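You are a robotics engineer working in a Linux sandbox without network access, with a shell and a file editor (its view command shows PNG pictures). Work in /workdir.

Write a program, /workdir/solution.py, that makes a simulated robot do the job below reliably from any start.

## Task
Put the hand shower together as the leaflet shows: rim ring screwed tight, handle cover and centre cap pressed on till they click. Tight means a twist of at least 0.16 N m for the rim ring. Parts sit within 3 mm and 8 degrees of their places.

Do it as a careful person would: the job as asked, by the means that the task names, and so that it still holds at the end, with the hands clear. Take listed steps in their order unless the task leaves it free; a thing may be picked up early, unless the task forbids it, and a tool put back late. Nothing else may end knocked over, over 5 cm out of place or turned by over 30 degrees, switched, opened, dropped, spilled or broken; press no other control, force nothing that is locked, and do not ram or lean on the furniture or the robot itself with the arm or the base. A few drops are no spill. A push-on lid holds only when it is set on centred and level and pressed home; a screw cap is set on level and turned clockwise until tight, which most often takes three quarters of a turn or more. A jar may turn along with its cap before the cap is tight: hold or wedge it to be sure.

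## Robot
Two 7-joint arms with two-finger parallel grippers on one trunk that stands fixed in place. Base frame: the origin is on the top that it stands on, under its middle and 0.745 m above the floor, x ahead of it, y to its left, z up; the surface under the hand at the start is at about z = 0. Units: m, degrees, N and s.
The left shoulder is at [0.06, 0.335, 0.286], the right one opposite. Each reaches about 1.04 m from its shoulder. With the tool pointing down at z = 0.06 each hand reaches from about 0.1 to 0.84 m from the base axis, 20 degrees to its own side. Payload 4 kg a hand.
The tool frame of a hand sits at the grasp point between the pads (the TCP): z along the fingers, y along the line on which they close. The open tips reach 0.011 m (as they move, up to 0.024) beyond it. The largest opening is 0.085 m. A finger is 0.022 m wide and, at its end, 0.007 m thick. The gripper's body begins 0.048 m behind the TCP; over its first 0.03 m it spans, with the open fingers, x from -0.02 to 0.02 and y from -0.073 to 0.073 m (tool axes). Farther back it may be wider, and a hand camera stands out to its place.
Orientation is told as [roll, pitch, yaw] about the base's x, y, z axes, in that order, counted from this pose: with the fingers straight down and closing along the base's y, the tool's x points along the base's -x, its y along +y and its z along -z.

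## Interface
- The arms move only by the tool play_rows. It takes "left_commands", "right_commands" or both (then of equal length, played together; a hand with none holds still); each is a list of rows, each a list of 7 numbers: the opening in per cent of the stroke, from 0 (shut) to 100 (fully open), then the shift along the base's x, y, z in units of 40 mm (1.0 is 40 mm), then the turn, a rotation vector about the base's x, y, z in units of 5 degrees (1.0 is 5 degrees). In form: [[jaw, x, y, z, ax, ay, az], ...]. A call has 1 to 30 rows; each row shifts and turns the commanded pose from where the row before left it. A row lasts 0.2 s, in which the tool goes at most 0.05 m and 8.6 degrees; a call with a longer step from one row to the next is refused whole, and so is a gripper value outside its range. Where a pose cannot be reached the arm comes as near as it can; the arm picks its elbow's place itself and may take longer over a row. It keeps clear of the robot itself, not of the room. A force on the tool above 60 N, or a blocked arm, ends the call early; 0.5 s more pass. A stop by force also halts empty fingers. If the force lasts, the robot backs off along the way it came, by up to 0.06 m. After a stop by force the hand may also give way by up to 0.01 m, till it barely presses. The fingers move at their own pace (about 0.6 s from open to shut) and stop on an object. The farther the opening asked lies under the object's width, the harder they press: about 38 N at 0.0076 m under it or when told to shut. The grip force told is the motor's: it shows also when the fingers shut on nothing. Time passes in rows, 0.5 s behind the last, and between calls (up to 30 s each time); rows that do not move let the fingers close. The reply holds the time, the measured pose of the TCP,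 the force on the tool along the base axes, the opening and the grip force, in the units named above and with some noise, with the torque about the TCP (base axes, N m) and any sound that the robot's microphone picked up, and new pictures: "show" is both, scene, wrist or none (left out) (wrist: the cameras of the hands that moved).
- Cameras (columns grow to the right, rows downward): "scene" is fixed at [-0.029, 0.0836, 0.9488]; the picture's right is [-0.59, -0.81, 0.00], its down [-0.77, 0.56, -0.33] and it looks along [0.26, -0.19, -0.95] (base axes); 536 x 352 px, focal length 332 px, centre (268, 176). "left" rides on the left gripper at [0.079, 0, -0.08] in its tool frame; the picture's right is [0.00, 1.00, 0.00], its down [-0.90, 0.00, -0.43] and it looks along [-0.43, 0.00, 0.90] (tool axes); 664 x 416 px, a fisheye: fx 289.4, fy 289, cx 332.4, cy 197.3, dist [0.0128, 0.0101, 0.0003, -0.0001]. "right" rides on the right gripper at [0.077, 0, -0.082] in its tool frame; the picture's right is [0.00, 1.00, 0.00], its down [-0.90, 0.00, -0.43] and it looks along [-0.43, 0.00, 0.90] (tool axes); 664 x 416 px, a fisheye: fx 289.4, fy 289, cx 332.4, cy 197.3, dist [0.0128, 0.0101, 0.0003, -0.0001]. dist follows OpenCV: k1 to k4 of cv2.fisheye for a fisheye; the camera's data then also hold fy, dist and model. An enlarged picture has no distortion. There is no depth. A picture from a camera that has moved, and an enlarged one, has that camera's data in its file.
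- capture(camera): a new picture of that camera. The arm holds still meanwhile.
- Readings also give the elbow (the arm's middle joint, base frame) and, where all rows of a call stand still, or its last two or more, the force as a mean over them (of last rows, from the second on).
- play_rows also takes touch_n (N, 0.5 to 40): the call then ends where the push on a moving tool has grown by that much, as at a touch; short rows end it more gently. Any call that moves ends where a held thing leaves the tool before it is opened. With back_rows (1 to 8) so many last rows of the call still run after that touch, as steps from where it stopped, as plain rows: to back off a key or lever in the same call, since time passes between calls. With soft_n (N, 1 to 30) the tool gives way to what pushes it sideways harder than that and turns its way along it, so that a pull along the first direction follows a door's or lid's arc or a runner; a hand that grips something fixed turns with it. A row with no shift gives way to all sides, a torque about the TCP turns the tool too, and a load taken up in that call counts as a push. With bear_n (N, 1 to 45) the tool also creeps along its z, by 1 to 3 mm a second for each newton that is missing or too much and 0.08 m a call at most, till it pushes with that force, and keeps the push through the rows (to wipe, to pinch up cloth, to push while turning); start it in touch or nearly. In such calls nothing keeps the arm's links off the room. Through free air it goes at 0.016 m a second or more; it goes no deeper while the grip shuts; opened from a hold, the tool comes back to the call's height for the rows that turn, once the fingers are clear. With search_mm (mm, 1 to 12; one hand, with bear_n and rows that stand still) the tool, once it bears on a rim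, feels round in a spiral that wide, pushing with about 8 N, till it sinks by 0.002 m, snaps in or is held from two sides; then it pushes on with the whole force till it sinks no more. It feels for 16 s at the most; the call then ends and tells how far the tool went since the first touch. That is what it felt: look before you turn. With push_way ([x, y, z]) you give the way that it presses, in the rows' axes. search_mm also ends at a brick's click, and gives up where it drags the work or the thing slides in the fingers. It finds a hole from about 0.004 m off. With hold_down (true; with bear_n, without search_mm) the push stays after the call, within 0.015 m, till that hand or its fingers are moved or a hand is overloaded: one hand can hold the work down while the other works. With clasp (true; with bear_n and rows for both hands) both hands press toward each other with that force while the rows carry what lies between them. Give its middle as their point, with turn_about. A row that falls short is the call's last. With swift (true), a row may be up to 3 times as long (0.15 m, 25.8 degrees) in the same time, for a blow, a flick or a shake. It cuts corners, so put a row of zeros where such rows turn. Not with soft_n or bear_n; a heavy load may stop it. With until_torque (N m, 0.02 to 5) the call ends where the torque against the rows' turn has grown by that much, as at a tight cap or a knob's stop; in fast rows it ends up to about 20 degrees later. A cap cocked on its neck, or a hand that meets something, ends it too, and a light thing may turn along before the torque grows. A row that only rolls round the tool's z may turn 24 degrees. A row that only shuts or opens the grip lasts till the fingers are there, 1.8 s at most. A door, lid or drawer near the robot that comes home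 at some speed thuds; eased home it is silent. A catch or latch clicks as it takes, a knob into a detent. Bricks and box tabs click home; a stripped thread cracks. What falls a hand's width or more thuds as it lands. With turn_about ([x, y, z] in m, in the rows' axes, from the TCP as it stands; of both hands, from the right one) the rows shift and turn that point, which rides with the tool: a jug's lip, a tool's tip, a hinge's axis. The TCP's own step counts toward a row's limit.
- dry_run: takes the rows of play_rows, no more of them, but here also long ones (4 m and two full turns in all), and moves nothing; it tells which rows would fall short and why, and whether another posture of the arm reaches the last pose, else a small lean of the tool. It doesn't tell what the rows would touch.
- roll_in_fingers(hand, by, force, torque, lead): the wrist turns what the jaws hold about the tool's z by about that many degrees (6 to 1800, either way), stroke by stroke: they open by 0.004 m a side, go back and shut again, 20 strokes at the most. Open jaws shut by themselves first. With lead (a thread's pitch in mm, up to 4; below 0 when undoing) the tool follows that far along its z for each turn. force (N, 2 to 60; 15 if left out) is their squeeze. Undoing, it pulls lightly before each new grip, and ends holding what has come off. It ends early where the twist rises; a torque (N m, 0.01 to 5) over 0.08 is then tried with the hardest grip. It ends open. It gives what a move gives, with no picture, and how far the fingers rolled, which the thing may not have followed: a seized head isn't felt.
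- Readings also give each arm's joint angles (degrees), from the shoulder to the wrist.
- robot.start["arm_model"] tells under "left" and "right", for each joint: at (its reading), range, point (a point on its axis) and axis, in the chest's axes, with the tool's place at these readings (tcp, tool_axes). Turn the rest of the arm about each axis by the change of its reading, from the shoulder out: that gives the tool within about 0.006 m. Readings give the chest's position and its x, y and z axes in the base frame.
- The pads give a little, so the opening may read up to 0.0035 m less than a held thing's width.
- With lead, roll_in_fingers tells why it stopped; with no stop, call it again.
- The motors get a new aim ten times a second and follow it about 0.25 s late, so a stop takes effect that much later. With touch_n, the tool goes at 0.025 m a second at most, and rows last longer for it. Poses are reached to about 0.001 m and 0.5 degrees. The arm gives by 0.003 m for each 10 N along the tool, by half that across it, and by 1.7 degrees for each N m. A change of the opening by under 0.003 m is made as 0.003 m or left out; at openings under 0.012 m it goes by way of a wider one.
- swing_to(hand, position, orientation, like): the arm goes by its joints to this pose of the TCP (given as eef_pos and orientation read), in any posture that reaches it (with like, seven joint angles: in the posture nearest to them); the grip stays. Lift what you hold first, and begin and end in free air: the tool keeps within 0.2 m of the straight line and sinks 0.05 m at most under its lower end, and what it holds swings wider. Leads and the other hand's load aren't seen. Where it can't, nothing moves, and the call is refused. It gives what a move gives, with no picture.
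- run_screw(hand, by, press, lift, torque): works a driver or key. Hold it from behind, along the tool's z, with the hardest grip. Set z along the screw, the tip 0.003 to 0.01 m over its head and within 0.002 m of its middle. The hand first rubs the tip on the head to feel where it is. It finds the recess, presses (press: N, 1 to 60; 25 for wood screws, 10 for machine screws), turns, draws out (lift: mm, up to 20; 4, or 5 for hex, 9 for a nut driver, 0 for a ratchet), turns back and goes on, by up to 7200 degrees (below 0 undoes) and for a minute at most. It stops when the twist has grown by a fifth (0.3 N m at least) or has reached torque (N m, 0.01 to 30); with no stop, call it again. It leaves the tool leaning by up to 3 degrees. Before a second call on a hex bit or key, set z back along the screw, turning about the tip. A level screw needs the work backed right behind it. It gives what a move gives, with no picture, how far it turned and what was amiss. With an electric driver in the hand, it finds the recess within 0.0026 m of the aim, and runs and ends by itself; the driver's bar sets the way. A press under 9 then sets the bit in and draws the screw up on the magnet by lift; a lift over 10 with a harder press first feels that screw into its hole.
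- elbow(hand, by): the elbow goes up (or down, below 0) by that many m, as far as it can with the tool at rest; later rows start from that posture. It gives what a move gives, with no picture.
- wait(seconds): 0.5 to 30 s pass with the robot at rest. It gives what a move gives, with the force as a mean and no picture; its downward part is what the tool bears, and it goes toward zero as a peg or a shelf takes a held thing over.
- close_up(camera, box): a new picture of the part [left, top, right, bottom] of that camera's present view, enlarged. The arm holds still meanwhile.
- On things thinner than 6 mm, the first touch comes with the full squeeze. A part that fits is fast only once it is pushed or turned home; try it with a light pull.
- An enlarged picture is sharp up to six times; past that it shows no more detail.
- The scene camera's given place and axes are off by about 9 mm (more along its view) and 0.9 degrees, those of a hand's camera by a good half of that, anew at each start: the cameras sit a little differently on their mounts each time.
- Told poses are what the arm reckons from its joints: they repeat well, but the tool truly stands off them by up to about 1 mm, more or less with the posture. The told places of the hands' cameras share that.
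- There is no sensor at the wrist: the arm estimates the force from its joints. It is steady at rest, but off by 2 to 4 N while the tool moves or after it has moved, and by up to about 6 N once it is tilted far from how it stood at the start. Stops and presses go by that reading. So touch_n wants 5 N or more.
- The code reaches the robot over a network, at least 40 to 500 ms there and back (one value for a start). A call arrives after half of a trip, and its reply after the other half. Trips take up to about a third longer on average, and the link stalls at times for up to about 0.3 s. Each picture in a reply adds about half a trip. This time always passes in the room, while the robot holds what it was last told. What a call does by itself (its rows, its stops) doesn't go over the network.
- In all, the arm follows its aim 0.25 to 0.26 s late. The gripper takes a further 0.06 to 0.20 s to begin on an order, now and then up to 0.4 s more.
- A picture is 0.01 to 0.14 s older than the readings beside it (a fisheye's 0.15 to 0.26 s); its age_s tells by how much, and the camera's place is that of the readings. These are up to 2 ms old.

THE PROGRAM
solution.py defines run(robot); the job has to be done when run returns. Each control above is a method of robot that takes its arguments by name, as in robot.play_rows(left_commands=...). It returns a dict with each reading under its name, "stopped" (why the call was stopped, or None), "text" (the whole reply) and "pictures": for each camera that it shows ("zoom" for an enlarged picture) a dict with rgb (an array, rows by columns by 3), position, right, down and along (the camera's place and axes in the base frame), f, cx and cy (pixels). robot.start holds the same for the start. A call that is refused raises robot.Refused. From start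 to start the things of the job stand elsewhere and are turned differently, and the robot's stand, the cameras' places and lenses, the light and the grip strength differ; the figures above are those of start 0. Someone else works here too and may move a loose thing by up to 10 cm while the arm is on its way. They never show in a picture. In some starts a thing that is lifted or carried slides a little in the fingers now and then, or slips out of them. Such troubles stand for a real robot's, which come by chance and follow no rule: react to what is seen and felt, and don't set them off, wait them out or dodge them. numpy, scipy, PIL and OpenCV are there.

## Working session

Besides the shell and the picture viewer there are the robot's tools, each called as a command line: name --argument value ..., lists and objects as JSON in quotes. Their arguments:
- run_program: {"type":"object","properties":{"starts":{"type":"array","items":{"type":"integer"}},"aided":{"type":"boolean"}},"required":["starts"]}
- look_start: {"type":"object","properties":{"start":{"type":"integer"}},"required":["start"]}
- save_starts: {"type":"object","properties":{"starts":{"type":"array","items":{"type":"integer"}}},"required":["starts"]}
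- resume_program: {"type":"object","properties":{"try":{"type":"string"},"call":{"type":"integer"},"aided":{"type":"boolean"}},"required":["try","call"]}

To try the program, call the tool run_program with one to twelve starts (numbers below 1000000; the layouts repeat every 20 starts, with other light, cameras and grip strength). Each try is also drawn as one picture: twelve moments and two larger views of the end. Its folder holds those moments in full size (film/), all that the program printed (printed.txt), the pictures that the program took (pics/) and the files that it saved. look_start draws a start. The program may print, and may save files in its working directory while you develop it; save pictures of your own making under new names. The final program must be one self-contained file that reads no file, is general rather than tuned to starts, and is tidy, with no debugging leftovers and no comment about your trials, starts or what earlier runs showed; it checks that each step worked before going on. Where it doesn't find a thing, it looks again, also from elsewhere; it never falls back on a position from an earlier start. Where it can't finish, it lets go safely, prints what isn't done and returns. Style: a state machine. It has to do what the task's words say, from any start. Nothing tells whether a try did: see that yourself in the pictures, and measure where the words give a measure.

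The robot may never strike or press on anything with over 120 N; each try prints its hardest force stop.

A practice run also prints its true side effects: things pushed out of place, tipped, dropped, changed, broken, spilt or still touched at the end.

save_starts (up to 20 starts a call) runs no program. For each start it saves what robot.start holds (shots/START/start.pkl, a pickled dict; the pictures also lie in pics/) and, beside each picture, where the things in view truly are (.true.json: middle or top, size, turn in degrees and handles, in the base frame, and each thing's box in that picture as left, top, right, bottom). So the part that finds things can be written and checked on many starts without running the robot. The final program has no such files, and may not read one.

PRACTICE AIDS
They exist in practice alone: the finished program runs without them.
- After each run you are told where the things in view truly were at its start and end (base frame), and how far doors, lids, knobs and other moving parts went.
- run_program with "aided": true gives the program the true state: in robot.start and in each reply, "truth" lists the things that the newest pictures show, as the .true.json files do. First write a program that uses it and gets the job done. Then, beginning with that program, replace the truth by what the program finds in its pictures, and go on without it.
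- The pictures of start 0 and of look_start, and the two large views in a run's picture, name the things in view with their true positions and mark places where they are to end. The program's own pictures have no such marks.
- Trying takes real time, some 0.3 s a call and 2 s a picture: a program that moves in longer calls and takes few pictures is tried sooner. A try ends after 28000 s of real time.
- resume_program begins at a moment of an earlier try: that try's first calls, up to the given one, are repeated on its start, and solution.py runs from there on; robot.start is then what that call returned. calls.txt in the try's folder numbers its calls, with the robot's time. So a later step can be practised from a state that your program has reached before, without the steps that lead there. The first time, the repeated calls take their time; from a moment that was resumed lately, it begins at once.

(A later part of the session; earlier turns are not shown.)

```bash
cd /workdir && sed -n 1,360p src/70_job.py
```

```text
# ---------------------------------------------------------------- the job

class State(Enum):
    FIND_BOARD = auto()
    SURVEY = auto()
    APPROACH = auto()
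    PICK = auto()
    SET_ASIDE = auto()
    ALIGN = auto()
    INSERT = auto()
    TIGHTEN = auto()
    PRESS = auto()
    CHECK = auto()
    CHECK_SEAL = auto()
    RECOVER = auto()
    FINISH = auto()


class Trouble(Exception):
    """A step did not go as it should."""


MISFITS = (ValueError, RuntimeError, cv2.error)     # what a fit raises on a picture that makes no sense
TROUBLE_LIMIT = 14
VISIT_LIMIT = 150
SEATED = 2.2 * MM
MISSING = -3.0 * MM
TIP_GIVE = 0.8 * MM
VIEWS = ((0, -30, 0.31), (0, 20, 0.34), (-230, 60, 0.30), (230, 60, 0.30))     # u and v (mm) and height


class Job:
    """One method for each state; each returns the state that follows."""

    def __init__(self, robot):
        self.robot = robot
        self.hands = [Hand(robot, 'left'), Hand(robot, 'right')]
        self.hand = self.hands[0]
        self.todo = list(PARTS)
        self.body = None        # the cup's rim, with the board's axes
        self.lying = {}         # where each loose part was last seen
        self.bulky = []         # obstacles beside the board
        self.grasp = None
        self.held = None        # the held part's pose in the tool's frame
        self.held_gap = 0.0
        self.begin_part()

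    def begin_part(self):
        self.visits = self.troubles = self.looks = self.misses = self.presses = self.asides = 0
        self.checked = 0        # the count of troubles when it was last looked at in its place
        self.handled = False    # it has been lifted
        self.placed = False     # it has been let into its place
        self.screwed = False    # it is screwed tight
        self.rejected = False   # it is at its place, but does not sit right
        self.refuted = []       # places where the part was thought to lie and didn't
        self.blocked = []       # grasps that didn't work
        self.taken = []         # places where something stood in the way

    def run(self):
        state = State.FIND_BOARD
        while state is not State.FINISH:
            self.visits += 1
            try:
                state = getattr(self, state.name.lower())()
            except (Trouble, self.robot.Refused, *MISFITS) as trouble:
                print(f'{self.kind.name}: {trouble}')
                self.troubles += 1
                state = State.RECOVER
            if self.troubles > TROUBLE_LIMIT or self.visits > VISIT_LIMIT:
                state = State.FINISH
        self.finish()

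    # -- what is known

    @property
    def kind(self):
        return self.todo[0]

    @property
    def board(self):
        return Pose.flat(self.body.xy(*np.negative(CUP_ON_BOARD)), 0.0, self.body.yaw)

    @property
    def cup_shape(self):
        return OPEN_CUP if RING in self.todo else RINGED_CUP

    @property
    def seat(self):
        """Where the present part belongs."""
        xy = self.body.xy(*CHANNEL_ON_BODY) if self.kind.long else self.body.centre
        return Pose(at(xy, self.kind.seat * MM), self.body.turn)

    def seat_heading(self, hand):
        """Along the handle for long parts; for round ones near the present heading, with the wrist at ease."""
        xy = self.seat.centre
        if self.kind.long:
            return min((self.body.yaw, self.body.yaw + 180), key=lambda heading: abs(hand.roll(xy, heading)))
        return hand.azimuth(xy) + float(np.clip(hand.roll(xy, hand.heading), -45, 45))

    def seat_strain(self, hand):
        return strain(hand, self.seat.centre, self.seat_heading(hand))

    def placer(self):
        """The hand that suits the seat."""
        return min(self.hands, key=lambda hand: self.seat_strain(hand) + 5.0 * (hand is not self.hand))

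    def obstacles(self, stand=True):
        others = [stone for kind, pose in self.lying.items() if kind is not self.kind for stone in footprint(kind, pose)]
        return np.array(fixtures(self.board, RING not in self.todo, stand) + others + self.bulky + self.taken)

    def on_stand(self, pose):
        return self.kind is SEAL and np.linalg.norm(pose.centre[:2] - self.board.xy(*STAND_ON_BOARD)) < 15 * MM

    def on_seat(self, pose):
        return np.linalg.norm((pose.centre - self.seat.centre)[:2]) < 15 * MM

    def outside(self, xy):
        """How far this place lies beyond the board's edge."""
        return (np.abs(self.board.local(at(xy, 0.0))[:2]) - [0.29, 0.125]).max()

    def beside_body(self, points):
        """How far these places lie beyond the body's outline."""
        u, v, _ = np.moveaxis(self.body.local(points), -1, 0)
        return np.minimum(np.hypot(u, v) - 31 * MM, np.maximum(np.abs(u - 0.1) - 0.072, np.abs(v) - 17 * MM))

    def rests(self, guess):
        """The heights at which the present part's middle may rest level at about this place."""
        if self.on_stand(guess):
            return [STAND_TOP]
        if self.on_seat(guess):
            return [guess.centre[2]]
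        outside = self.outside(guess.centre)
        floors = [BOARD_TOP] * bool(outside < 12 * MM) + [0.0] * bool(outside > -5 * MM)
        return [floor + self.kind.size[2] * MM / 2 for floor in floors]

    @property
    def clicked(self):
        return any(hand.snapped for hand in self.hands)

    def possible(self, pose):
        """Whether the present part can lie like this: not in the table or the board, nor in the filled cup."""
        kind = self.kind
        floor = BOARD_TOP * (self.outside(pose.centre) < -kind.size[0] * MM / 2)
        if pose.centre[2] - half_height(kind, pose.turn) < floor - 5 * MM:
            return False
        u, v, z = self.body.local(pose.carry(kind.patch)).T
        return NOZZLE in self.todo or not np.any((np.hypot(u, v) < (30 if kind is CAP else 24) * MM) & (z < -3 * MM))

    def holding(self):
        return self.held is not None and self.hand.gap > max(self.held_gap - 5 * MM, self.held_gap / 2)

    # -- moving

    def go(self, *place, **options):
        """A move through free air that has to arrive, with the held part still there."""
        for _ in range(3):
            stop = self.hand.move(*place, **options)
            self.confirm_hold()
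            if stop is None:
                self.hand.trim()
                return
            if 'left the tool' not in stop:
                break
        raise Trouble(f'the move ended early ({stop})')

    def confirm_hold(self):
        if self.held is not None and not self.holding():
            self.held = None
            raise Trouble('it slipped out of the fingers')

    def rise(self, gap=None):
        """Goes straight up till the fingers and what they hold are above everything on the board."""
        hand, z = self.hand, TRAVEL_Z
        if gap is not None:
            hand.grip(gap)
        if self.held is not None:
            z = max(z, CLEAR_Z + half_height(self.kind, hand.turn * self.held.turn) - hand.turn.apply(self.held.centre)[2])
        self.go(z=max(z, hand.aim[2]), step=0.02)
        if hand.lean != UPRIGHT and (self.held is None or hand.lean[1] < 0):
            self.go(lean=UPRIGHT)

    def look_from(self, xy, z, heading, **options):
        """Brings the hand to rest as near to this viewpoint as the arm allows."""
        far = min(REACH[1], np.sqrt(0.72 ** 2 - (z + 0.03) ** 2))
        self.go(self.hand.aloof(self.hand.within(xy, REACH[0] + 0.01, far)), z, heading, rest=2, **options)

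    def use(self, hand):
        """Makes this the working hand, with the other one out of the way and its camera calibrated."""
        if hand is not self.hand or hand.parked:
            self.hand.park()
            self.hand = hand
            hand.swing(hand.within(self.body.centre, far=0.6), hand.azimuth(self.body.centre))
        if hand.mount is None:
            self.calibrate()

    def calibrate(self):
        """Finds the camera's true place on the hand from views of the cup with the wrist turned."""
        hand, shape, cup = self.hand, self.cup_shape, self.body
        ahead = hand.azimuth(cup.centre)
        self.look_from(cup.centre[:2] - 0.06 * way(ahead), 0.19, ahead, gap=STROKE)
        pictures = [hand.view(cup.centre, 0.075)]
        board = np.median(pictures[0].colours(cup.carry(disc_patch(42, 60, -32))) / pictures[0].tint, axis=0)
        hand.tint = BOARD_COLOUR / (board / board.sum())
        cup = sweep(pictures, shape, along_sight(pictures[0], cup, (-10, 0, 10)), 40, 1.2)
        sight = cup.centre - pictures[0].place
        cup = Pose(cup.centre + sight * (RIM_TOP - cup.centre[2]) / sight[2], cup.turn)
        for roll in (-85, 0, 85):
            self.look_from(cup.centre[:2], 0.09, ahead + roll)
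            pictures.append(hand.view(cup.centre, 0.05))
        mount, sighting = bundle(pictures, shape, cup)
        if sighting.support < 0.5:
            self.body = None
            raise Trouble('the shower body is not where the board has it')
        hand.mount, self.body = mount, sighting.pose

    # -- the states

    def find_board(self):
        """Looks for the board from high up, and then for the body on it."""
        hand = self.hand
        for other in self.hands:
            if not other.parked:
                other.move(other.within(other.aim, far=0.6), HIGH_Z)
        next(other for other in self.hands if other is not hand).park()
        for place, heading in (((0.30, -0.05), 20.0), ((0.36, 0.12), 0.0), ((0.33, -0.16), -20.0)):
            hand.swing(hand.within(np.array(place) * [1.0, hand.sign], far=0.6), heading * hand.sign)
            hand.move(rest=2)
            seen, found = hand.view(), []
            for green in (0.96, 1.0, 1.04):
                picture = seen.tinted((1.0, green, 1.0))
                plan = Plan(picture, Pose.flat((0.35, 0.0), BOARD_TOP), (0.55, 0.65), 5 * MM)
                found.append((*plan.search(BOARD, np.arange(0.0, 180.0, 3.0), count=1)[0], picture))
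            score, xy, yaw, picture = max(found, key=lambda option: option[0])
            if score > 0.4:
                yaw += 180.0 * (way(yaw + 90) @ xy < 0)
                board = settle([picture], BOARD.shape, Pose.flat(xy, BOARD_TOP, yaw), (10, 10, 0, 0, 0, 3), (10, 5, 3)).pose
                self.body = Pose.flat(board.xy(*CUP_ON_BOARD), RIM_TOP, board.yaw)
                self.calibrate()
                return State.SURVEY if self.held is None else State.ALIGN
        raise Trouble('the board is not in view')

    def survey(self):
        """Looks down on the whole board for the loose parts, from another place each time that one is missed."""
        self.use(self.hand)
        board, kind, view = self.board, self.kind, self.looks % len(VIEWS)
        self.look_from(board.xy(*VIEWS[view][:2]), VIEWS[view][2], board.yaw + 90, gap=STROKE)
        plan = Plan(self.hand.view(), Pose.flat(board.centre, 0.02, board.yaw), (0.44, 0.3), MM)
        self.bulky = self.bulky or [(x, y, 12 * MM, 60 * MM) for x, y, _ in plan.points[::15, ::15][plan.cloth(-10)[::15, ::15]]]
        for part in [kind] if view else self.todo:
            self.find_lying(plan, part)
        if kind not in self.lying and (self.handled or self.troubles):
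            self.find_fallen(plan)
        if kind in self.lying:
            return State.APPROACH
        self.looks += 1
        if self.looks % len(VIEWS) == 0:
            self.refuted = []
        if self.handled:
            return State.CHECK
        raise Trouble('it is not in view')

    def find_lying(self, plan, part):
        """Notes where a part lies about level on the board or beside it."""
        u, v, _ = np.moveaxis(self.board.local(plan.points), -1, 0)
        reached = [(span > REACH[0]) & (span < REACH[1]) for span in (plan.distance(hand.shoulder) for hand in self.hands)]
        masks = [(v < 0.15) | (np.abs(u) > 0.2), np.any(reached, axis=0), plan.distance(np.zeros(2)) > 0.08,
                 part.long | (self.beside_body(plan.points) > -9 * MM), ~plan.cloth(0 if part is CARTRIDGE else 24)]
        masks += [plan.distance(xy) > 15 * MM for xy in self.refuted if part is self.kind]
        yaws = self.body.yaw + np.arange(0.0, 180.0, 7.5) if part.long else [0.0]
        height = part.size[2] * MM
        self.lying.pop(part, None)
        for score, xy, yaw in plan.search(DISTANT.get(part, part), yaws, np.all(masks, axis=0)):
            on_board = self.outside(xy) < 10 * MM * (part is not CAP)
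            pose = Pose.flat(xy, BOARD_TOP + height / 2, yaw) if on_board else Pose.flat(plan.at_height(xy, height), height / 2, yaw)
            if score > (0.45 if part.shade == 'grey' else 0.18) and (on_board or self.confirm(part, pose)):
                self.lying[part] = pose
                return

    def find_fallen(self, plan):
        """Notes where the present part may have fallen: at a patch of its shade, or on its seat, where it would not show."""
        kind = self.kind
        u, v, _ = np.abs(np.moveaxis(self.board.local(plan.points), -1, 0))
        masks = [u < 0.31, v < 0.147, ~plan.cloth(24)] + [plan.distance(xy) > 20 * MM for xy in self.refuted]
        masks += [plan.distance(pose.centre) > (part.size[0] / 2 + 2) * MM for part, pose in self.lying.items()
                  if part.shade == kind.shade]
        if kind.shade == 'grey':
            masks += [u < 0.285, v < 0.12, (self.beside_body(plan.points) > 0) | (len(self.refuted) > 3)]
        xy = plan.blot(DISTANT.get(kind, kind), np.all(masks, axis=0))
        untried = self.handled and all(np.linalg.norm(old - self.seat.centre[:2]) > MM for old in self.refuted)
        if untried and (xy is None or self.refuted):
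            self.lying[kind] = self.seat
        elif xy is not None:
            yaw = plan.search(kind, np.arange(0.0, 180.0, 7.5), plan.distance(xy) < 10 * MM, 1)[0][2] if kind.long else 0.0
            self.lying[kind] = Pose.flat(xy, 0.03, yaw)

    def confirm(self, part, guess):
        """Whether an enlarged picture from afar shows this part beside the board. On the board's edge it may slope."""
        picture = self.hand.view(guess.centre, part.size[0] * MM / 2 + 0.03)
        sighting = fit_flat(picture, part, guess)
        strict = part.shade == 'grey' or self.board.local(guess.centre)[1] > 0.15
        return likeness(picture, part, sighting.pose) > 0.5 and sighting.support > (0.9 if strict else 0.3) * part.sure

    def choose_grasp(self, pose):
        kind, on_stand = self.kind, self.on_stand(pose)
        obstacles, best = self.obstacles(stand=not on_stand), None
        for grasp in grasps(kind, pose, on_stand):
            tight = replace(grasp, tips=max(grasp.tips, (pose.slant > 10) * 13 * MM)).crowding(obstacles)
            for hand in self.hands:
                cost = grasp.cost + tight + grasp.strain(hand) + min(self.seat_strain(hand), 15.0)
                cost += (wrap(grasp.heading - hand.heading) / 120) ** 2 if hand is self.hand else 5.0
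                cost += sum(20.0 if old.hand is hand else 10.0 for old in self.blocked
                            if np.linalg.norm(old.xy - grasp.xy) < 12 * MM and abs(wrap(2 * (old.heading - grasp.heading))) < 50)
                if cost < (best.cost if best else np.inf):
                    best = replace(grasp, cost=cost, hand=hand)
        if best is None:
            raise Trouble('it lies out of reach')
        return best

    def inspect(self, guess):
        """The part's pose, from where the hand is and, unless it lies level, from a second place. None if it isn't there."""
        hand, kind = self.hand, self.kind
        picture = hand.view(guess.centre, kind.size[0] * MM / 2 + 0.028)
        level = max((fit_flat(picture, kind, Pose.flat(guess.centre, z, guess.yaw)) for z in self.rests(guess)),
                    key=lambda sighting: sighting.support)
        seen = likeness(picture, kind, level.pose)
        if level.support >= kind.sure and seen > 0.5:
            return level.pose
        if seen < 0.25 and not self.handled:
            return None
        if self.troubles % 2:
            self.look_from(hand.aim, TRAVEL_Z + 0.01, hand.heading - np.copysign(60.0, hand.roll(hand.aim, hand.heading)))
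        else:
            aside = way(hand.heading + 90) * np.sign(way(hand.heading + 90) @ (self.body.centre - hand.aim)[:2] + 1e-9)
            self.look_from(hand.aim[:2] + 0.05 * aside - 0.02 * way(hand.heading), TRAVEL_Z + 0.01, hand.heading)
        start = level.pose if seen > 0.6 and self.possible(level.pose) and guess.slant < STEEP else guess
        second = hand.view(start.centre, kind.size[0] * MM / 2 + 0.035)
        tilted = fit_tilted([picture, second], kind, Pose.flat(start.centre, start.centre[2], start.yaw), self.possible)
        fits, seen = tilted.support / kind.sure, likeness(second, kind, tilted.pose)
        return tilted.pose if (fits >= 1 and seen > 0.25) or (fits >= (0.8 if kind is RING else 0.7) and seen > 0.5) else None

    def approach(self):
        """Goes over the part with the hand that suits it, and looks at it closely."""
        kind = self.kind
        if kind not in self.lying:
            return State.CHECK if self.placed else State.SURVEY
        guess = self.lying[kind]
        if kind is SEAL and self.on_seat(guess) and self.troubles > self.checked:
            del self.lying[kind]
            return State.CHECK
        grasp = self.choose_grasp(guess)
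        self.use(grasp.hand)
        self.blocked.append(grasp)
        self.look_from(guess.centre, TRAVEL_Z, grasp.heading, gap=STROKE)
        self.blocked.pop()
        pose = self.inspect(guess)
        if pose is None:
            self.refuted.append(self.lying.pop(kind).centre[:2])
            self.looks += len(self.refuted) > 1
```

```bash
cd /workdir && sed -n 360,700p src/70_job.py
```

```text
            self.looks += len(self.refuted) > 1
            raise Trouble('it is not where it was seen')
        in_place = np.linalg.norm((pose.centre - self.seat.centre)[:2]) < 4 * MM and pose.tilt < 15
        if in_place and not self.rejected and kind is not RING:
            del self.lying[kind]
            return State.CHECK
        self.lying[kind] = pose
        self.grasp = self.choose_grasp(pose)
        if self.grasp.hand is not grasp.hand or np.linalg.norm((pose.centre - guess.centre)[:2]) > 15 * MM:
            return State.APPROACH
        return State.PICK

    def pick(self):
        hand, kind, grasp, pose = self.hand, self.kind, self.grasp, self.lying[self.kind]
        pinch, place = kind is SEAL, grasp.place
        opened = tip_length(grasp.opening) - tip_length(grasp.width)
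        force = TOUCH + 2 * min(len(self.blocked), 3)
        self.blocked.append(grasp)
        if grasp.lean != UPRIGHT:
            self.go(heading=grasp.heading, gap=grasp.opening)
        self.go(place[:2], hand.aim[2], grasp.heading, gap=grasp.opening, lean=grasp.lean)
        hand.arrive(place[:2], place[2] + opened + max(16 * MM, 32 * MM - grasp.tips))
        if hand.lower(place[2] - 3 * MM * pinch, 2 * MM, force) and hand.place[2] > place[2]:
            if hand.place[2] - place[2] - opened > max(0.0, BOARD_TOP * (pose.slant > 10) - grasp.tips) + 3 * MM:
                raise Trouble('the fingers met something on their way down')
            hand.move(z=hand.aim[2] - opened)
        hand.grip(0.0)
        if abs(hand.gap - grasp.width) > min((7 if pose.slant > 10 else 4) * MM, grasp.width / 2):
            hand.grip(grasp.opening)
            raise Trouble('the fingers did not close on it')
        self.blocked.pop()
        if LEVEL < pose.slant < 75:
            self.taken += stones(pose, (0, 0), (0, 0), kind.size[0] / 2, 20)
        plain = pose.tilt <= LEVEL and hand.lean == UPRIGHT and grasp.width < 70 * MM
        middle = hand.tool.local(pose.centre)
        if plain or not pinch:
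            middle[1] = np.sign(middle[1]) * SEAL_WALL_RADIUS * pinch
        self.held, self.held_gap = Pose(middle, Rotation.identity() if plain else hand.turn.inv() * pose.turn), hand.gap
        del self.lying[kind]
        if kind is RING and self.on_seat(pose) and pose.centre[2] < RING.entered * MM and pose.tilt < 10:
            if not self.rejected:
                return State.TIGHTEN
            hand.screw(-1080.0)
        self.refuted, self.handled, self.placed, self.screwed, self.rejected = [], True, False, False, False
        for other in self.hands:
            other.snapped = False
        self.go(z=hand.aim[2] + 27 * MM, step=0.01, rest=1)
        self.rise()
        return State.ALIGN if plain and np.isfinite(self.seat_strain(hand)) else State.SET_ASIDE

    def free_spots(self, obstacles):
        """Places on the board as (cost, xy), best first: clear ones that suit this hand and one that reaches the seat."""
        hand, board, placer, options = self.hand, self.board, self.placer(), []
        radius = max(self.kind.size[0] * MM / 2, 0.042 * (self.kind is SEAL), 0.025)
        for u, v in product(range(-255, 256, 15), range(-105, 106, 15)):
            xy = board.xy(u, v)
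            room = min(room_at(at(xy, BOARD_TOP + MM)[None], obstacles), 0.3 - abs(u) * MM, 0.135 - abs(v) * MM) - radius
            cost = crowding(room - 18 * MM) + 10 * np.linalg.norm(xy - hand.place[:2])
            options.append((cost + sum(strain(other, xy, other.azimuth(xy), 0.65) for other in (hand, placer)), xy))
        return sorted(options, key=lambda option: option[0])

    def resting_place(self, lean):
        """Where the held part is to lie, and how the hand stands to lay it there with this lean."""
        hand, held, obstacles, placer = self.hand, self.held, self.obstacles(), self.placer()
        leaning = about_z(0.0, lean)
        up = (leaning * held.turn).apply([0.0, 0.0, 1.0])
        topple = 0.35 * self.kind.size[0] * MM * (1 - up[2]) * (up[2] > 0.05) * at(way(bearing(up)), 0.0)
        offset = topple - leaning.apply(held.centre + [0.0, 0.0, tip_length(hand.gap)])
        tips, best = BOARD_TOP + dip(lean, hand.gap), (np.inf, None, None)
        for cost, spot in self.free_spots(obstacles):
            for heading in range(0, 360, 15) if cost + 1 < best[0] else ():
                grasp = Grasp(spot + about_z(heading).apply(offset)[:2], heading, tips, hand.gap, lean=lean)
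                awkward = max(grasp.strain(hand), strain(hand, grasp.place, heading))
                total = cost + 3 * (min(awkward, 100.0) + min(strain(placer, spot, heading), 1.0))
                if total < best[0]:
                    best = min(best, (total + grasp.crowding(obstacles), spot, grasp), key=lambda option: option[0])
        if best[1] is None:
            raise Trouble('there is no room for it')
        return best[1:]

    def set_aside(self):
        """Lays the held part on a clear place of the board to be taken anew, upright or nearer to that than it was."""
        hand, kind, held = self.hand, self.kind, self.held
        tilt = Pose(hand.place, hand.turn * held.turn).tilt
        lean = righting(kind, held, hand.gap) if tilt > STEEP else hand.lean
        spot, grasp = self.resting_place(lean)
        taken, self.taken = self.taken, self.taken + stones(Pose.flat(spot, 0.0), (0, 0), (0, 0), 20, 30)
        self.go(grasp.place[:2], heading=grasp.heading, lean=UPRIGHT if tilt > STEEP else lean)
        self.go(lean=lean)
        level = max(BOARD_TOP + half_height(kind, hand.turn * held.turn) - hand.turn.apply(held.centre)[2], grasp.place[2] - MM)
        self.go(z=level + 22 * MM, step=0.015)
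        hand.lower(grasp.place[2] - 4 * MM, 2 * MM)
        if hand.place[2] > level + (7 if tilt < 20 else 18) * MM:
            raise Trouble('the place for it is taken')
        self.held, self.taken = None, taken
        self.asides += 1
        left = Pose(hand.tool.carry(held.centre), hand.turn * held.turn)
        self.lying[kind] = left if left.slant > 86 else Pose.flat(spot, BOARD_TOP + kind.size[2] * MM / 2, left.yaw)
        self.rise(hand.gap + 11 * MM)
        return State.APPROACH

    def viewpoint(self):
        """Where the hand stops to look at the seat: beside it, with the held part over clear board."""
        hand, seat, obstacles = self.hand, self.seat.centre[:2], self.obstacles()
        if self.kind.long:
            heading = self.seat_heading(hand)
            options = [(seat - 0.072 * way(heading) + side * way(heading + 90), heading) for side in (-0.05, 0.05)]
        else:
            options = [(seat - 0.07 * way(heading), heading) for heading in hand.azimuth(seat) + np.arange(-75, 76, 15)]

        def cost(option):
            xy, heading = option
            under = Pose.flat(xy, 0.0, heading).carry(self.held.centre * [1.0, 1.0, 0.0]) + [0.0, 0.0, BOARD_TOP + MM]
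            short = max(self.kind.size[1] * MM / 2 + 5 * MM - room_at(under[None], obstacles), 0.0)
            return short / (5 * MM) + min(strain(hand, xy, heading), 100.0) + 30 * np.linalg.norm(xy - hand.place[:2])

        return min(options, key=cost)

    def find_seat(self):
        """Looks past the held part at the place where it belongs, and renews the body's pose."""
        hand, kind = self.hand, self.kind
        xy, heading = self.viewpoint()
        self.look_from(xy, TRAVEL_Z, heading)
        if kind.long:
            guess = Pose(at(self.seat.centre, WALL_TOP), self.body.turn)
            picture = hand.view(guess.centre, 0.058)
            rough = sweep([picture], CHANNEL, turned(guess, np.arange(-2, 2.1, 0.5)), 5, 0.3)
            rough = Pose(guess.carry(np.clip(guess.local(rough.centre), [-MM, -1, 0], [MM, 1, 0])), rough.turn)
            sighting = settle([picture], CHANNEL, rough, (1, 1, 0, 0, 0, 1), (1.2, 0.7, 0.5), guess.turn)
        else:
            picture = hand.view(self.body.centre, 0.042)
            rough = sweep([picture], self.cup_shape, [self.body], 8, 0.3)
            sighting = settle([picture], self.cup_shape, rough, (1, 1, 0, 0, 0, 0), (0.5, 0.4))
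        if sighting.support < 0.4:
            self.body = None
            raise Trouble('the shower body is not where it was')
        self.body = Pose(at(sighting.pose.xy(-CHANNEL_ON_BODY[0] * kind.long, 0), RIM_TOP), sighting.pose.turn)

    def measure_held(self):
        """Measures how the part sits in the fingers. Returns whether it is level and held deep enough."""
        hand, kind, shape = self.hand, self.kind, self.kind.shaded or self.kind.shape
        guess = Pose(hand.tool.carry(self.held.centre), hand.turn)
        picture = hand.view(guess.centre, kind.size[0] * MM / 2 + 0.012)
        rough = sweep([picture], shape, along_sight(picture, guess, (0, -2, 2, 4, 6, 8)), 6, 0.5)
        free = settle([picture], shape, rough, (2, 2, 3, 3 * (kind is SEAL), 4, 2 * kind.long), frame=hand.turn)
        if free.support < 0.7 * kind.sure:
            return False
        pose = free.pose
        sight = pose.centre - picture.place
        drop = guess.centre[2] - pose.centre[2]
        if abs(drop) < 2.5 * MM and pose.tilt < 3:
            pose = Pose.flat(pose.centre + 0.6 * sight * drop / sight[2], pose.centre[2] + 0.6 * drop, pose.yaw)
            pose = settle([picture], shape, pose, (1, 1, 0, 0, 0, kind.long), (0.6, 0.5)).pose
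        self.held = Pose(hand.tool.local(pose.centre), hand.turn.inv() * pose.turn)
        return pose.tilt < (3.5 if kind.long else 5) and pose.centre[2] + kind.size[2] * MM / 2 > hand.tips + 2 * MM

    def align(self):
        """Carries the part to the body, and measures both."""
        self.find_seat()
        return State.INSERT if self.measure_held() or self.asides % 4 == 3 else State.SET_ASIDE

    def entered(self):
        self.confirm_hold()
        return self.hand.place[2] + self.held.centre[2] < self.kind.entered * MM

    def insert(self):
        """Lowers the part into its place, feeling for the way in if it catches."""
        hand, kind, seat, held = self.hand, self.kind, self.seat, self.held
        heading = hand.heading
        if kind.long:
            heading += wrap(2 * (seat.yaw - held.yaw - heading)) / 2
        xy = seat.centre[:2] - about_z(heading).apply(held.centre)[:2]
        self.go(xy, TRAVEL_Z, heading)
        for shift in (0, 1, -1, 2, -2, 3, -3) if kind.long else (0,):
            hand.arrive(xy + shift * MM * way(heading), (kind.entry + 3) * MM - held.centre[2])
            self.confirm_hold()
            hand.lower(max((kind.seat - 3) * MM - held.centre[2], hand.aim[2] - 30 * MM))
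            if self.entered():
                break
        if not kind.long and not self.entered():
            hand.move(rest=2, bear_n=20.0 if kind is CAP else 10.0, search_mm=3.0)
            hand.resync()
        if not self.entered():
            self.misses += 1
            raise Trouble('it does not go in')
        if kind is RING:
            return State.TIGHTEN
        self.held, self.placed = None, True
        self.rise(hand.gap + 10 * MM)
        return State.PRESS if kind.clicks and not self.clicked else State.CHECK

    def tighten(self):
        """Screws the ring down till its twist rises, and rises again at once."""
        hand, self.held, self.placed = self.hand, None, True
        for _ in range(7):
            if hand.screw(420.0) < 30 and 'twist' in hand.text:
                self.screwed = True
                self.rise()
                return State.CHECK
        self.reject(self.seat, 'it does not get tight')

    def feel_top(self):
        """Lowers the fingertips onto the part in its place. Returns how much too high they stop."""
        hand, kind, xy = self.hand, self.kind, self.seat.centre[:2]
        tip = tip_length(kind.probe * MM)
        top = (kind.seat + kind.size[2] / 2) * MM + tip - TIP_GIVE
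        self.go(xy, TRAVEL_Z, self.seat_heading(hand), gap=kind.probe * MM, rest=2)
        hand.arrive(xy, 70 * MM + tip)
        for force in (TOUCH, 2 * TOUCH):
            if not hand.lower(top - 5 * MM, 2 * MM, force) or hand.place[2] < top + SEATED:
                break
        return hand.place[2] - top

    def reject(self, pose, why):
        """Marks the part in its place to be taken out again."""
        self.lying[self.kind], self.placed, self.rejected = pose, False, True
        raise Trouble(why)

    def press(self):
        """Presses the part home with the shut fingers, harder step by step, till it snaps."""
        hand = self.hand
        excess = self.feel_top()
        if MISSING < excess < 7 * MM:
            idle, limit = hand.push, hand.aim[2] - 25 * MM
            while not self.clicked and hand.push - idle < 50 and hand.aim[2] > limit:
                if hand.move(z=hand.aim[2] - (3.0 if hand.push - idle < 35 else 1.2) * MM, step=1.5 * MM, rest=1):
                    break
        self.rise()
        if self.clicked:
            return State.CHECK
        self.presses += 1
        if excess > MISSING and self.presses % 2 == 0:
            self.reject(self.seat, 'it does not click')
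        raise Trouble('it does not click')

    def check(self):
        """Feels whether the part sits at its height, and is fastened if it has to be."""
        kind = self.kind
        self.use(self.placer())
        if kind is SEAL:
            return State.CHECK_SEAL
        excess = self.feel_top()
        self.rise()
        self.placed = excess > MISSING
        if not self.placed:
            raise Trouble('it is not in its place')
        if kind.clicks and not self.clicked and excess < 7 * MM:
            return State.PRESS
        pose = Pose(self.seat.centre + [0.0, 0.0, excess], self.seat.turn)
        if kind is RING and not self.screwed and excess < 7 * MM:
            self.lying[kind], self.placed = pose, False
            return State.APPROACH
        if excess > SEATED:
            self.reject(pose, 'it does not sit right')
        return self.next_part()

    def check_seal(self):
        """Looks whether the seal lies round the cup. If one side has caught on the rim, the fingers spread it off."""
        hand, seat = self.hand, self.seat
        heading = self.seat_heading(hand)
        self.look_from(seat.centre[:2] - hand.eye[0] * way(heading), TRAVEL_Z, heading, gap=STROKE)
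        seated = settle([hand.view(seat.centre, 0.045)], SEATED_SEAL, seat, (1, 1, 0, 0, 0, 0))
        if seated.support > 0.75 and np.linalg.norm(seated.pose.centre - seat.centre) < SEATED:
            return self.next_part()
        pose = self.inspect(seat)
        self.placed, self.checked = pose is not None, self.troubles + 1
        if not self.placed:
            raise Trouble('it is not in its place')
        offset = pose.centre - seat.centre
        if np.linalg.norm(offset) < SEATED and pose.tilt <= LEVEL:
            return self.next_part()
        self.misses += 1
        if self.misses % 4 == 0 or not self.on_seat(pose):
            self.reject(pose, 'it does not sit right')
        across = bearing(pose.up if pose.tilt > LEVEL else offset) + 90
        heading = min((across, across + 180), key=lambda h: abs(hand.roll(seat.centre, h)))
        self.go(seat.centre[:2], TRAVEL_Z, heading, gap=11 * MM, rest=2)
        hand.arrive(seat.centre[:2], 66 * MM + tip_length(11 * MM))
        hand.lower(47 * MM + tip_length(11 * MM))
        hand.move(z=hand.aim[2] - 1.5 * MM, gap=38 * MM, rest=3)
        self.rise(20 * MM)
        return State.CHECK_SEAL

    def next_part(self):
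        self.todo.pop(0)
        self.begin_part()
        return State.APPROACH if self.todo else State.FINISH

    def get_clear(self):
        """Goes up from the board; fingers that do not hold the part open first."""
        hand = self.hand
        hand.refresh()
        if not self.holding():
            self.held = None
            if hand.gap < STROKE - 20 * MM and not hand.parked:
                hand.grip(hand.gap + 10 * MM)
        self.rise()

    def recover(self):
        """Gets clear, and goes on from what the hand holds."""
        self.get_clear()
        if self.body is None:
            return State.FIND_BOARD
        if self.held is not None:
            return State.ALIGN if self.misses % 2 and self.held.tilt <= LEVEL else State.SET_ASIDE
        return State.APPROACH

    def put_down(self):
        """Lays down what is held: on a clear place, or else right under the hand."""
        if self.held is not None and self.body is not None:
            with suppress(Trouble, self.robot.Refused):
                self.set_aside()
        if self.held is not None:
            self.hand.lower(tip_length(self.hand.gap), 4 * MM)
            self.held = None
            self.rise(self.hand.gap + 10 * MM)

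    def finish(self):
        """Lets go of anything that is held, clears the hands away and tells what is not done."""
        for step in (self.get_clear, self.put_down, self.hand.park):
            with suppress(Trouble, self.robot.Refused):
                step()
        print('Not done: ' + ', '.join(kind.name for kind in self.todo) if self.todo else 'The hand shower is assembled.')


def run(robot):
    Job(robot).run()
```

```bash
cd /workdir && cat src/10_core.py && cat src/40_things.py
```

```text
"""Assembles the hand shower on its board, in the order of the leaflet.

Lengths are in metres and angles in degrees. A hand's "heading" is the way in which its camera
sticks out; the fingers close across it. The board's frame has u along the shower's handle and
v toward the leaflet.
"""
import re
from contextlib import suppress
from copy import copy
from dataclasses import dataclass, replace
from enum import Enum, auto
from functools import lru_cache
from itertools import product

import cv2
import numpy as np
from scipy.interpolate import interp1d
from scipy.ndimage import gaussian_filter1d, map_coordinates
from scipy.optimize import least_squares
from scipy.spatial import ConvexHull
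from scipy.spatial.distance import cdist
from scipy.spatial.transform import Rotation

MM = 0.001
UPRIGHT = (0.0, 0.0)


def wrap(angle):
    return (angle + 180.0) % 360.0 - 180.0


def way(angle):
    return np.array([np.cos(np.radians(angle)), np.sin(np.radians(angle))])


def bearing(vector):
    return float(np.degrees(np.arctan2(vector[1], vector[0])))


def at(xy, z):
    return np.array([xy[0], xy[1], z], float)


def about_z(angle, lean=UPRIGHT):
    """Turned about the vertical, and then leaning by these angles about its own x and y."""
    return Rotation.from_euler('ZYX', [angle, lean[1], lean[0]], degrees=True)


# ---------------------------------------------------------------- the things (mm)

def disc_patch(inner, outer, height, count=24):
    angles = np.linspace(0.0, 2 * np.pi, count, endpoint=False)
    return np.array([[r * np.cos(a), r * np.sin(a), height] for r in np.linspace(inner, outer, 4) for a in angles]) * MM


def bar_patch(length, width, height):
    return np.array([[u, v, height] for u in np.linspace(-length, length, 24) for v in np.linspace(-width, width, 5)]) * MM


def slab(length, profile):
    return np.array([[u, side * v, z] for u in (-length, length) for side in (-1, 1) for v, z in profile], float)


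@dataclass(frozen=True, eq=False)
class Kind:
    """A thing: how it looks, how it is held and where it belongs. Heights are those of its middle."""
    name: str
    shape: tuple            # its edges
    patch: np.ndarray       # points of its top ...
    shade: str              # ... which have this shade
    sure: float = 0.0       # the share of its edges that a good fit finds
    size: tuple = (0, 0, 0)
    depth: float = 0.0      # how far below its middle the fingertips go
    entry: float = 0.0      # the height at which it can first meet the body
    entered: float = 0.0    # below this it has found its way in
    seat: float = 0.0
    probe: float = 0.0      # the opening at which the fingertips feel its top
    clicks: bool = False
    patterned: bool = False     # its top has vanes, holes or nozzles, and its underside is plain
    shaded: tuple = ()      # where they differ: its edges in the shadow of the hand, ...
    sloping: tuple = ()     # ... when it slopes, ...
    underside: tuple = ()   # ... and when it lies upside down

    @property
    def long(self):
        return self.size[0] > self.size[1]


BOARD = Kind('board', (Outline(slab(290, [(125, -0.1), (125, 0)]), 'board'),), bar_patch(270, 110, 0), 'board')
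CARTRIDGE = Kind(
    'bead cartridge',
    (Outline(drum(8.45, 32, 39.3, axis=0), 'orange', 60), Outline(drum(8.45, -39.3, -32, axis=0), 'orange', 60),
     Outline(drum(7.5, -39.3, 39.3, axis=0), 'orange', 40)),
    bar_patch(37, 4, 7), 'orange', sure=0.45, size=(79, 17, 17), depth=4.0, entry=44.0, entered=29.0, seat=24.5)
COVER_ROOF = slab(40, [(12.7, 3.5), (11.7, 6), (9.7, 7)])
COVER = Kind(
    'handle cover', (Outline(COVER_ROOF, 'sky'),),
    bar_patch(36, 8, 7), 'sky', sure=0.7, size=(81, 26, 14), depth=4.0, entry=42.5, entered=36.5, seat=30.0,
    clicks=True, shaded=(Outline(COVER_ROOF, 'pale sky'),),
    underside=tuple(edge for side in (-1, 1) for edge in (
        Line((40 * side, 12.9 * side, 7), (-40 * side, 12.9 * side, 7), 'pale sky'), Line((-38, 9.7 * side, 7), (38, 9.7 * side, 7)),
        Line((40.1 * side, -12.4, 7), (40.1 * side, -10.2, 7), count=6), Line((40.1 * side, 10.2, 7), (40.1 * side, 12.4, 7), count=6),
        Line((40.1 * side, -7, -4.2), (40.1 * side, 7, -4.2), count=14))))
WHEEL = Kind(
    'swirl wheel',
    (Outline(drum(23, -4, 3.6), 'blue'), Circle(21, 4, 'light', inward=True), Circle(4.8, 4, 'light', inward=True)),
    disc_patch(7, 20, 3), 'blue', sure=0.6, size=(46, 46, 8), depth=1.2, entry=58.5, entered=51.0, seat=22.0, probe=12.5,
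    patterned=True)
SPREADER = Kind(
    'spreader plate',
    (Outline(drum(23.05, -3.6, 4), 'green'), Circle(23.1, 4, side=1), Circle(4.7, 3.8, 'light', inward=True)),
    disc_patch(7, 21, 4), 'green', sure=0.7, size=(46, 46, 8), depth=1.2, entry=58.5, entered=51.0, seat=30.0, probe=12.5,
    patterned=True)
NOZZLE = Kind(
    'nozzle plate', (Circle(22.95, 6), Circle(21.25, 6), Circle(7.25, 6), Circle(4.5, 5, 'light', inward=True)),
    disc_patch(7, 20, 6), 'grey', sure=0.7, size=(46, 46, 12), depth=3.0, entry=60.5, entered=53.0, seat=40.0, probe=16.0,
    patterned=True)
SEAL = Kind(
    'rim seal', (Outline(drum(30, -1, 1.4), 'red'), Circle(27, 0.5, 'red', inward=True)),
    disc_patch(28.2, 28.8, 1.5), 'orange', sure=0.6, size=(59, 59, 4), depth=2.3, entry=50.0, entered=51.0, seat=34.0)
RING = Kind(
    'rim ring', (Circle(20.8, 6.3), Circle(28.3, 6.5), Circle(29.75, 4.3), Circle(29.8, -6.5, side=1)),
    disc_patch(22.5, 27, 6.5), 'grey', sure=0.65, size=(60, 60, 13), depth=3.0, entry=52.5, entered=49.0, seat=43.0, probe=43.0,
    sloping=(Outline(drum(29.8, -6.5, 4.5), 'any', 90), Circle(20.8, 6.3), Circle(28.3, 6.5), Circle(29.75, 4.3, side=1)),
    underside=(Circle(29.8, 6.3), Circle(27.2, 6.5), Circle(20.8, -4.5), Circle(29.75, -4.3, side=1)))
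CAP_BODY = np.vstack([drum(8.95, -5.6, 4.1), drum(5.5, -6, 5.4)])
CAP = Kind(
    'centre cap', (Circle(9.05, 4.1, 'light'), Circle(9.1, -5.8, side=1)),
    disc_patch(1, 6, 5), 'grey', sure=0.8, size=(18, 18, 12), depth=3.0, entry=60.5, entered=56.0, seat=53.0,
    clicks=True, shaded=(Circle(9.05, 4.1), Circle(9.1, -5.8, side=1)),
    sloping=(Outline(CAP_BODY, 'any', 70), Circle(9.05, 4.1), Circle(9.05, 2, side=1)),
    underside=(Outline(-CAP_BODY, 'any', 70), Circle(5.4, 6), Circle(4.4, 5), Circle(8.8, 5.8, side=1), Circle(9.05, -2, side=1)))
PARTS = (CARTRIDGE, COVER, WHEEL, SPREADER, NOZZLE, SEAL, RING, CAP)
# From afar the thin seal blurs with what it lies on.
DISTANT = {SEAL: replace(SEAL, shape=(Circle(31.5, 0, 'pale red'), Circle(24, 0, 'pale red', inward=True)), shade='pale red')}

# The body's frame lies in the middle of the cup's rim, with the board's axes.
BOARD_TOP, RIM_TOP, WALL_TOP, STAND_TOP = 12 * MM, 44 * MM, 22 * MM, 22 * MM
CUP_ON_BOARD, STAND_ON_BOARD, CHANNEL_ON_BODY = (-35, -20), (-225, -45), (96.3, 0)
SEAL_WALL_RADIUS, SEAL_WALL = 27.1 * MM, 4.5 * MM
POST = (Circle(4.03, 8.8, 'light'), Circle(2.85, 10.5))
OPEN_CUP = POST + (Circle(23.9, -1.2, 'light', inward=True), Circle(24.8, 0), Circle(26, 0),
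                   Circle(26.85, -1.4, side=-1), Circle(30, -12, side=1))
RINGED_CUP = POST + (Circle(20.8, 5.3), Circle(28.3, 5.5), Circle(29.75, 3.3))
SEATED_SEAL = SEAL.shape[:1]    # the cup's rim hides its inner edge
CHANNEL = (tuple(Line((-36, v, 0), (36, v, 0)) for v in (-12.9, -9.8, 9.8, 12.9))
           + tuple(Line((u, v - 0.9, 0), (u, v + 0.9, 0), count=8) for u in (-40.8, 40.8) for v in (-11.35, 11.35)))


def likeness(picture, kind, pose):
    """How well the patch of a thing at this pose has its shade, from 0 to 1."""
    return float(sample(picture.shade(kind.shade), picture.project(pose.carry(kind.patch))).mean())


class Plan(Picture):
    """A level plane in a picture, as seen from straight above."""

    def __init__(self, picture, frame, half, pitch):
        self.frame, self.pitch, self.eye = frame, pitch, picture.place
        self.middle = np.rint(np.array(half) / pitch)
        columns, rows = np.meshgrid(*(np.arange(2 * n + 1) for n in self.middle))
        self.points = frame.carry(np.stack([columns - self.middle[0], self.middle[1] - rows, 0 * rows], axis=-1) * pitch)
        self.place = frame.centre + [0.0, 0.0, 1000.0]
        self.shown = picture.shows(picture.project(self.points))
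        self.rgb = (picture.colours(self.points) * self.shown[..., None]).astype(np.float32)
        self.tint, self.shades = np.ones(3), {}

    def distance(self, xy):
        return np.linalg.norm(self.points[..., :2] - xy[:2], axis=2)

    def project(self, points):
        return self.middle + self.frame.local(points)[..., :2] * [1.0, -1.0] / self.pitch

    def at_height(self, xy, z):
        """Where a point lies that shows at this place, but is at another height."""
        return self.eye[:2] + (xy - self.eye[:2]) * (self.eye[2] - z) / (self.eye[2] - self.frame.centre[2])

    def cloth(self, margin):
        """The places that something blue covers which is larger than any part, with a margin (mm)."""
        def square(size):
            return np.ones((1 + round(size * MM / self.pitch),) * 2, np.uint8)

        blue = (self.shade('pale sky')[..., 0] > 0.5).astype(np.uint8)
        return cv2.dilate(cv2.erode(blue, square(54)), square(54 + 2 * margin)) > 0

    def gather(self, image, pixels, values):
        """At each place, the mean of the image times the values, at these pixels counted from the middle."""
        offsets = np.rint(pixels - self.middle).astype(int)
        size = np.abs(offsets).max()
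        total = 0.0
        for channel in range(image.shape[2]):
            kernel = np.zeros((2 * size + 1, 2 * size + 1), np.float32)
            np.add.at(kernel, (offsets[:, 1] + size, offsets[:, 0] + size), values[:, channel])
            total += cv2.filter2D(image[..., channel].astype(np.float32), -1, kernel, borderType=cv2.BORDER_CONSTANT)
        return total / len(pixels)

    def blot(self, kind, allowed):
        """The middle of the largest patch of a thing's shade, however the thing lies. None if there is none."""
        shade = self.shade(kind.shade)[..., 0] * (allowed & self.shown)
        mass = blurred(shade, 0.4 * kind.size[0] * MM / self.pitch)
        peak = self.points[np.unravel_index(mass.argmax(), mass.shape)]
        weights = shade * (self.distance(peak) < 0.65 * kind.size[0] * MM)
        if weights.sum() * (self.pitch / MM) ** 2 < 0.35 * kind.size[0] * kind.size[2]:
            return None
        return np.tensordot(weights, self.points, 2)[:2] / weights.sum()

    def search(self, kind, yaws, allowed=True, count=3):
        """The likeliest places of a thing, best first, as (score, xy, yaw)."""
        fields = {name: edge_field(self.shade(name), 1.3, name != 'any') for name in {e.shade for e in kind.shape}}
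        maps = []
        for yaw in yaws:
            pose = Pose.flat(self.frame.centre, self.frame.centre[2], yaw)
            edges = []
            for edge in kind.shape:
                _, pixels, normals = traced(self, edge, pose)
                if len(pixels):
                    edges.append(self.gather(fields[edge.shade], pixels, keyed(normals, edge.shade)))
            patch = self.gather(self.shade(kind.shade), self.project(pose.carry(kind.patch)), np.ones((len(kind.patch), 1)))
            maps.append(np.maximum(np.mean(edges, axis=0), 0.0) * patch * allowed)
        score, turned = np.max(maps, axis=0), np.argmax(maps, axis=0)
        found = []
        for _ in range(count):
            place = np.unravel_index(score.argmax(), score.shape)
            found.append((float(score[place]), self.points[place][:2], float(yaws[turned[place]])))
            score[self.distance(self.points[place]) < 25 * MM] = 0.0
        return found


def turned(pose, angles, axis=(0.0, 0.0, 1.0)):
    return [Pose(pose.centre, Rotation.from_rotvec(np.multiply(axis, a), degrees=True) * pose.turn) for a in angles]


def pattern(picture, kind, pose):
    """How much the brightness varies round that face of a disc which the picture shows."""
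    face = np.copysign(kind.size[2] / 2, pose.local(picture.place)[2])
    light = sample(picture.shade('light'), picture.project(pose.carry(disc_patch(11, 17, face, 120)))).reshape(-1, 120)
    return float(np.abs(light - gaussian_filter1d(light, 4, mode='wrap')).mean(axis=1).max())


def facing(picture, pose):
    """The cosine of the angle between a thing's up direction and the way to the camera."""
    eye = pose.local(picture.place)
    return eye[2] / np.linalg.norm(eye)


def either_side(pictures, kind, shape, fit):
    """Runs the fit for the thing's top and for its underside, and returns the one that the pictures show."""
    sighting = fit(shape)
    if kind.underside:
        other = fit(kind.underside)
        overturned = other.support + 0.22 * (kind is CAP and facing(pictures[0], other.pose) > 0.7) > sighting.support
        sighting = other if overturned else sighting
    else:
        picture = max(pictures, key=lambda option: abs(facing(option, sighting.pose)))
        overturned = kind.patterned and (pattern(picture, kind, sighting.pose) > 0.06) != (facing(picture, sighting.pose) > 0)
    return replace(sighting, pose=Pose(sighting.pose.centre, sighting.pose.turn * about_z(0.0, (180.0 * overturned, 0.0))))


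def fit_flat(picture, kind, guess):
    """Fits a thing that lies level at the guessed height."""
    def fit(shape):
        rough = sweep([picture], shape, turned(guess, range(-12, 13, 3) if kind.long else [0]), 18, 1.0)
        rough = sweep([picture], shape, turned(rough, range(-2, 3) if kind.long else [0]), 3, 0.3)
        return settle([picture], shape, rough, (2, 2, 0, 0, 0, 3 if kind.long else 0), (0.8, 0.5))

    return either_side([picture], kind, kind.shape, fit)


def fit_tilted(pictures, kind, guess, possible):
    """Fits a thing at any height and slope, from pictures taken from different places."""
    if kind.long:
        slopes = [Pose(guess.centre, about_z(guess.yaw + turn, (roll, pitch))) for turn, pitch, roll
                  in product(range(-12, 13, 6), range(-36, 37, 12), (0,) if kind is CARTRIDGE else (0, -40, 40))]
    else:
        slopes = [guess] + [pose for tilt in range(15, 91, 15) for a in np.linspace(0, 360, 6 + tilt // 5, endpoint=False)
                            for pose in turned(guess, [tilt], at(way(a), 0.0))]
    poses = [pose for slope in slopes for pose in along_sight(pictures[0], slope, range(-42, 19, 6))]
    spread = (5, 5, 5, 20 * (kind is COVER), 15, 8) if kind.long else (5, 5, 5, 15, 15, 0)

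    def fit(shape):
        starts = {}
        for rough in ranked(pictures, shape, poses, 15, 1.25 if kind is CAP else 1.9):
            slope = (round(rough.tilt / 15), round(bearing(rough.up) / 60) % 6 * (rough.tilt > 5))
            if slope not in starts and len(starts) < 20 and (possible(rough) or not starts):
                starts[slope] = rough
        sightings = [settle(pictures, shape, rough, spread, (2.5, 1.5, 1.0, 0.7, 0.5), rough.turn) for rough in starts.values()]
        return max((replace(one, support=one.support * possible(one.pose)) for one in sightings), key=lambda one: one.support)

    return either_side(pictures, kind, kind.sloping or kind.shape, fit)
```

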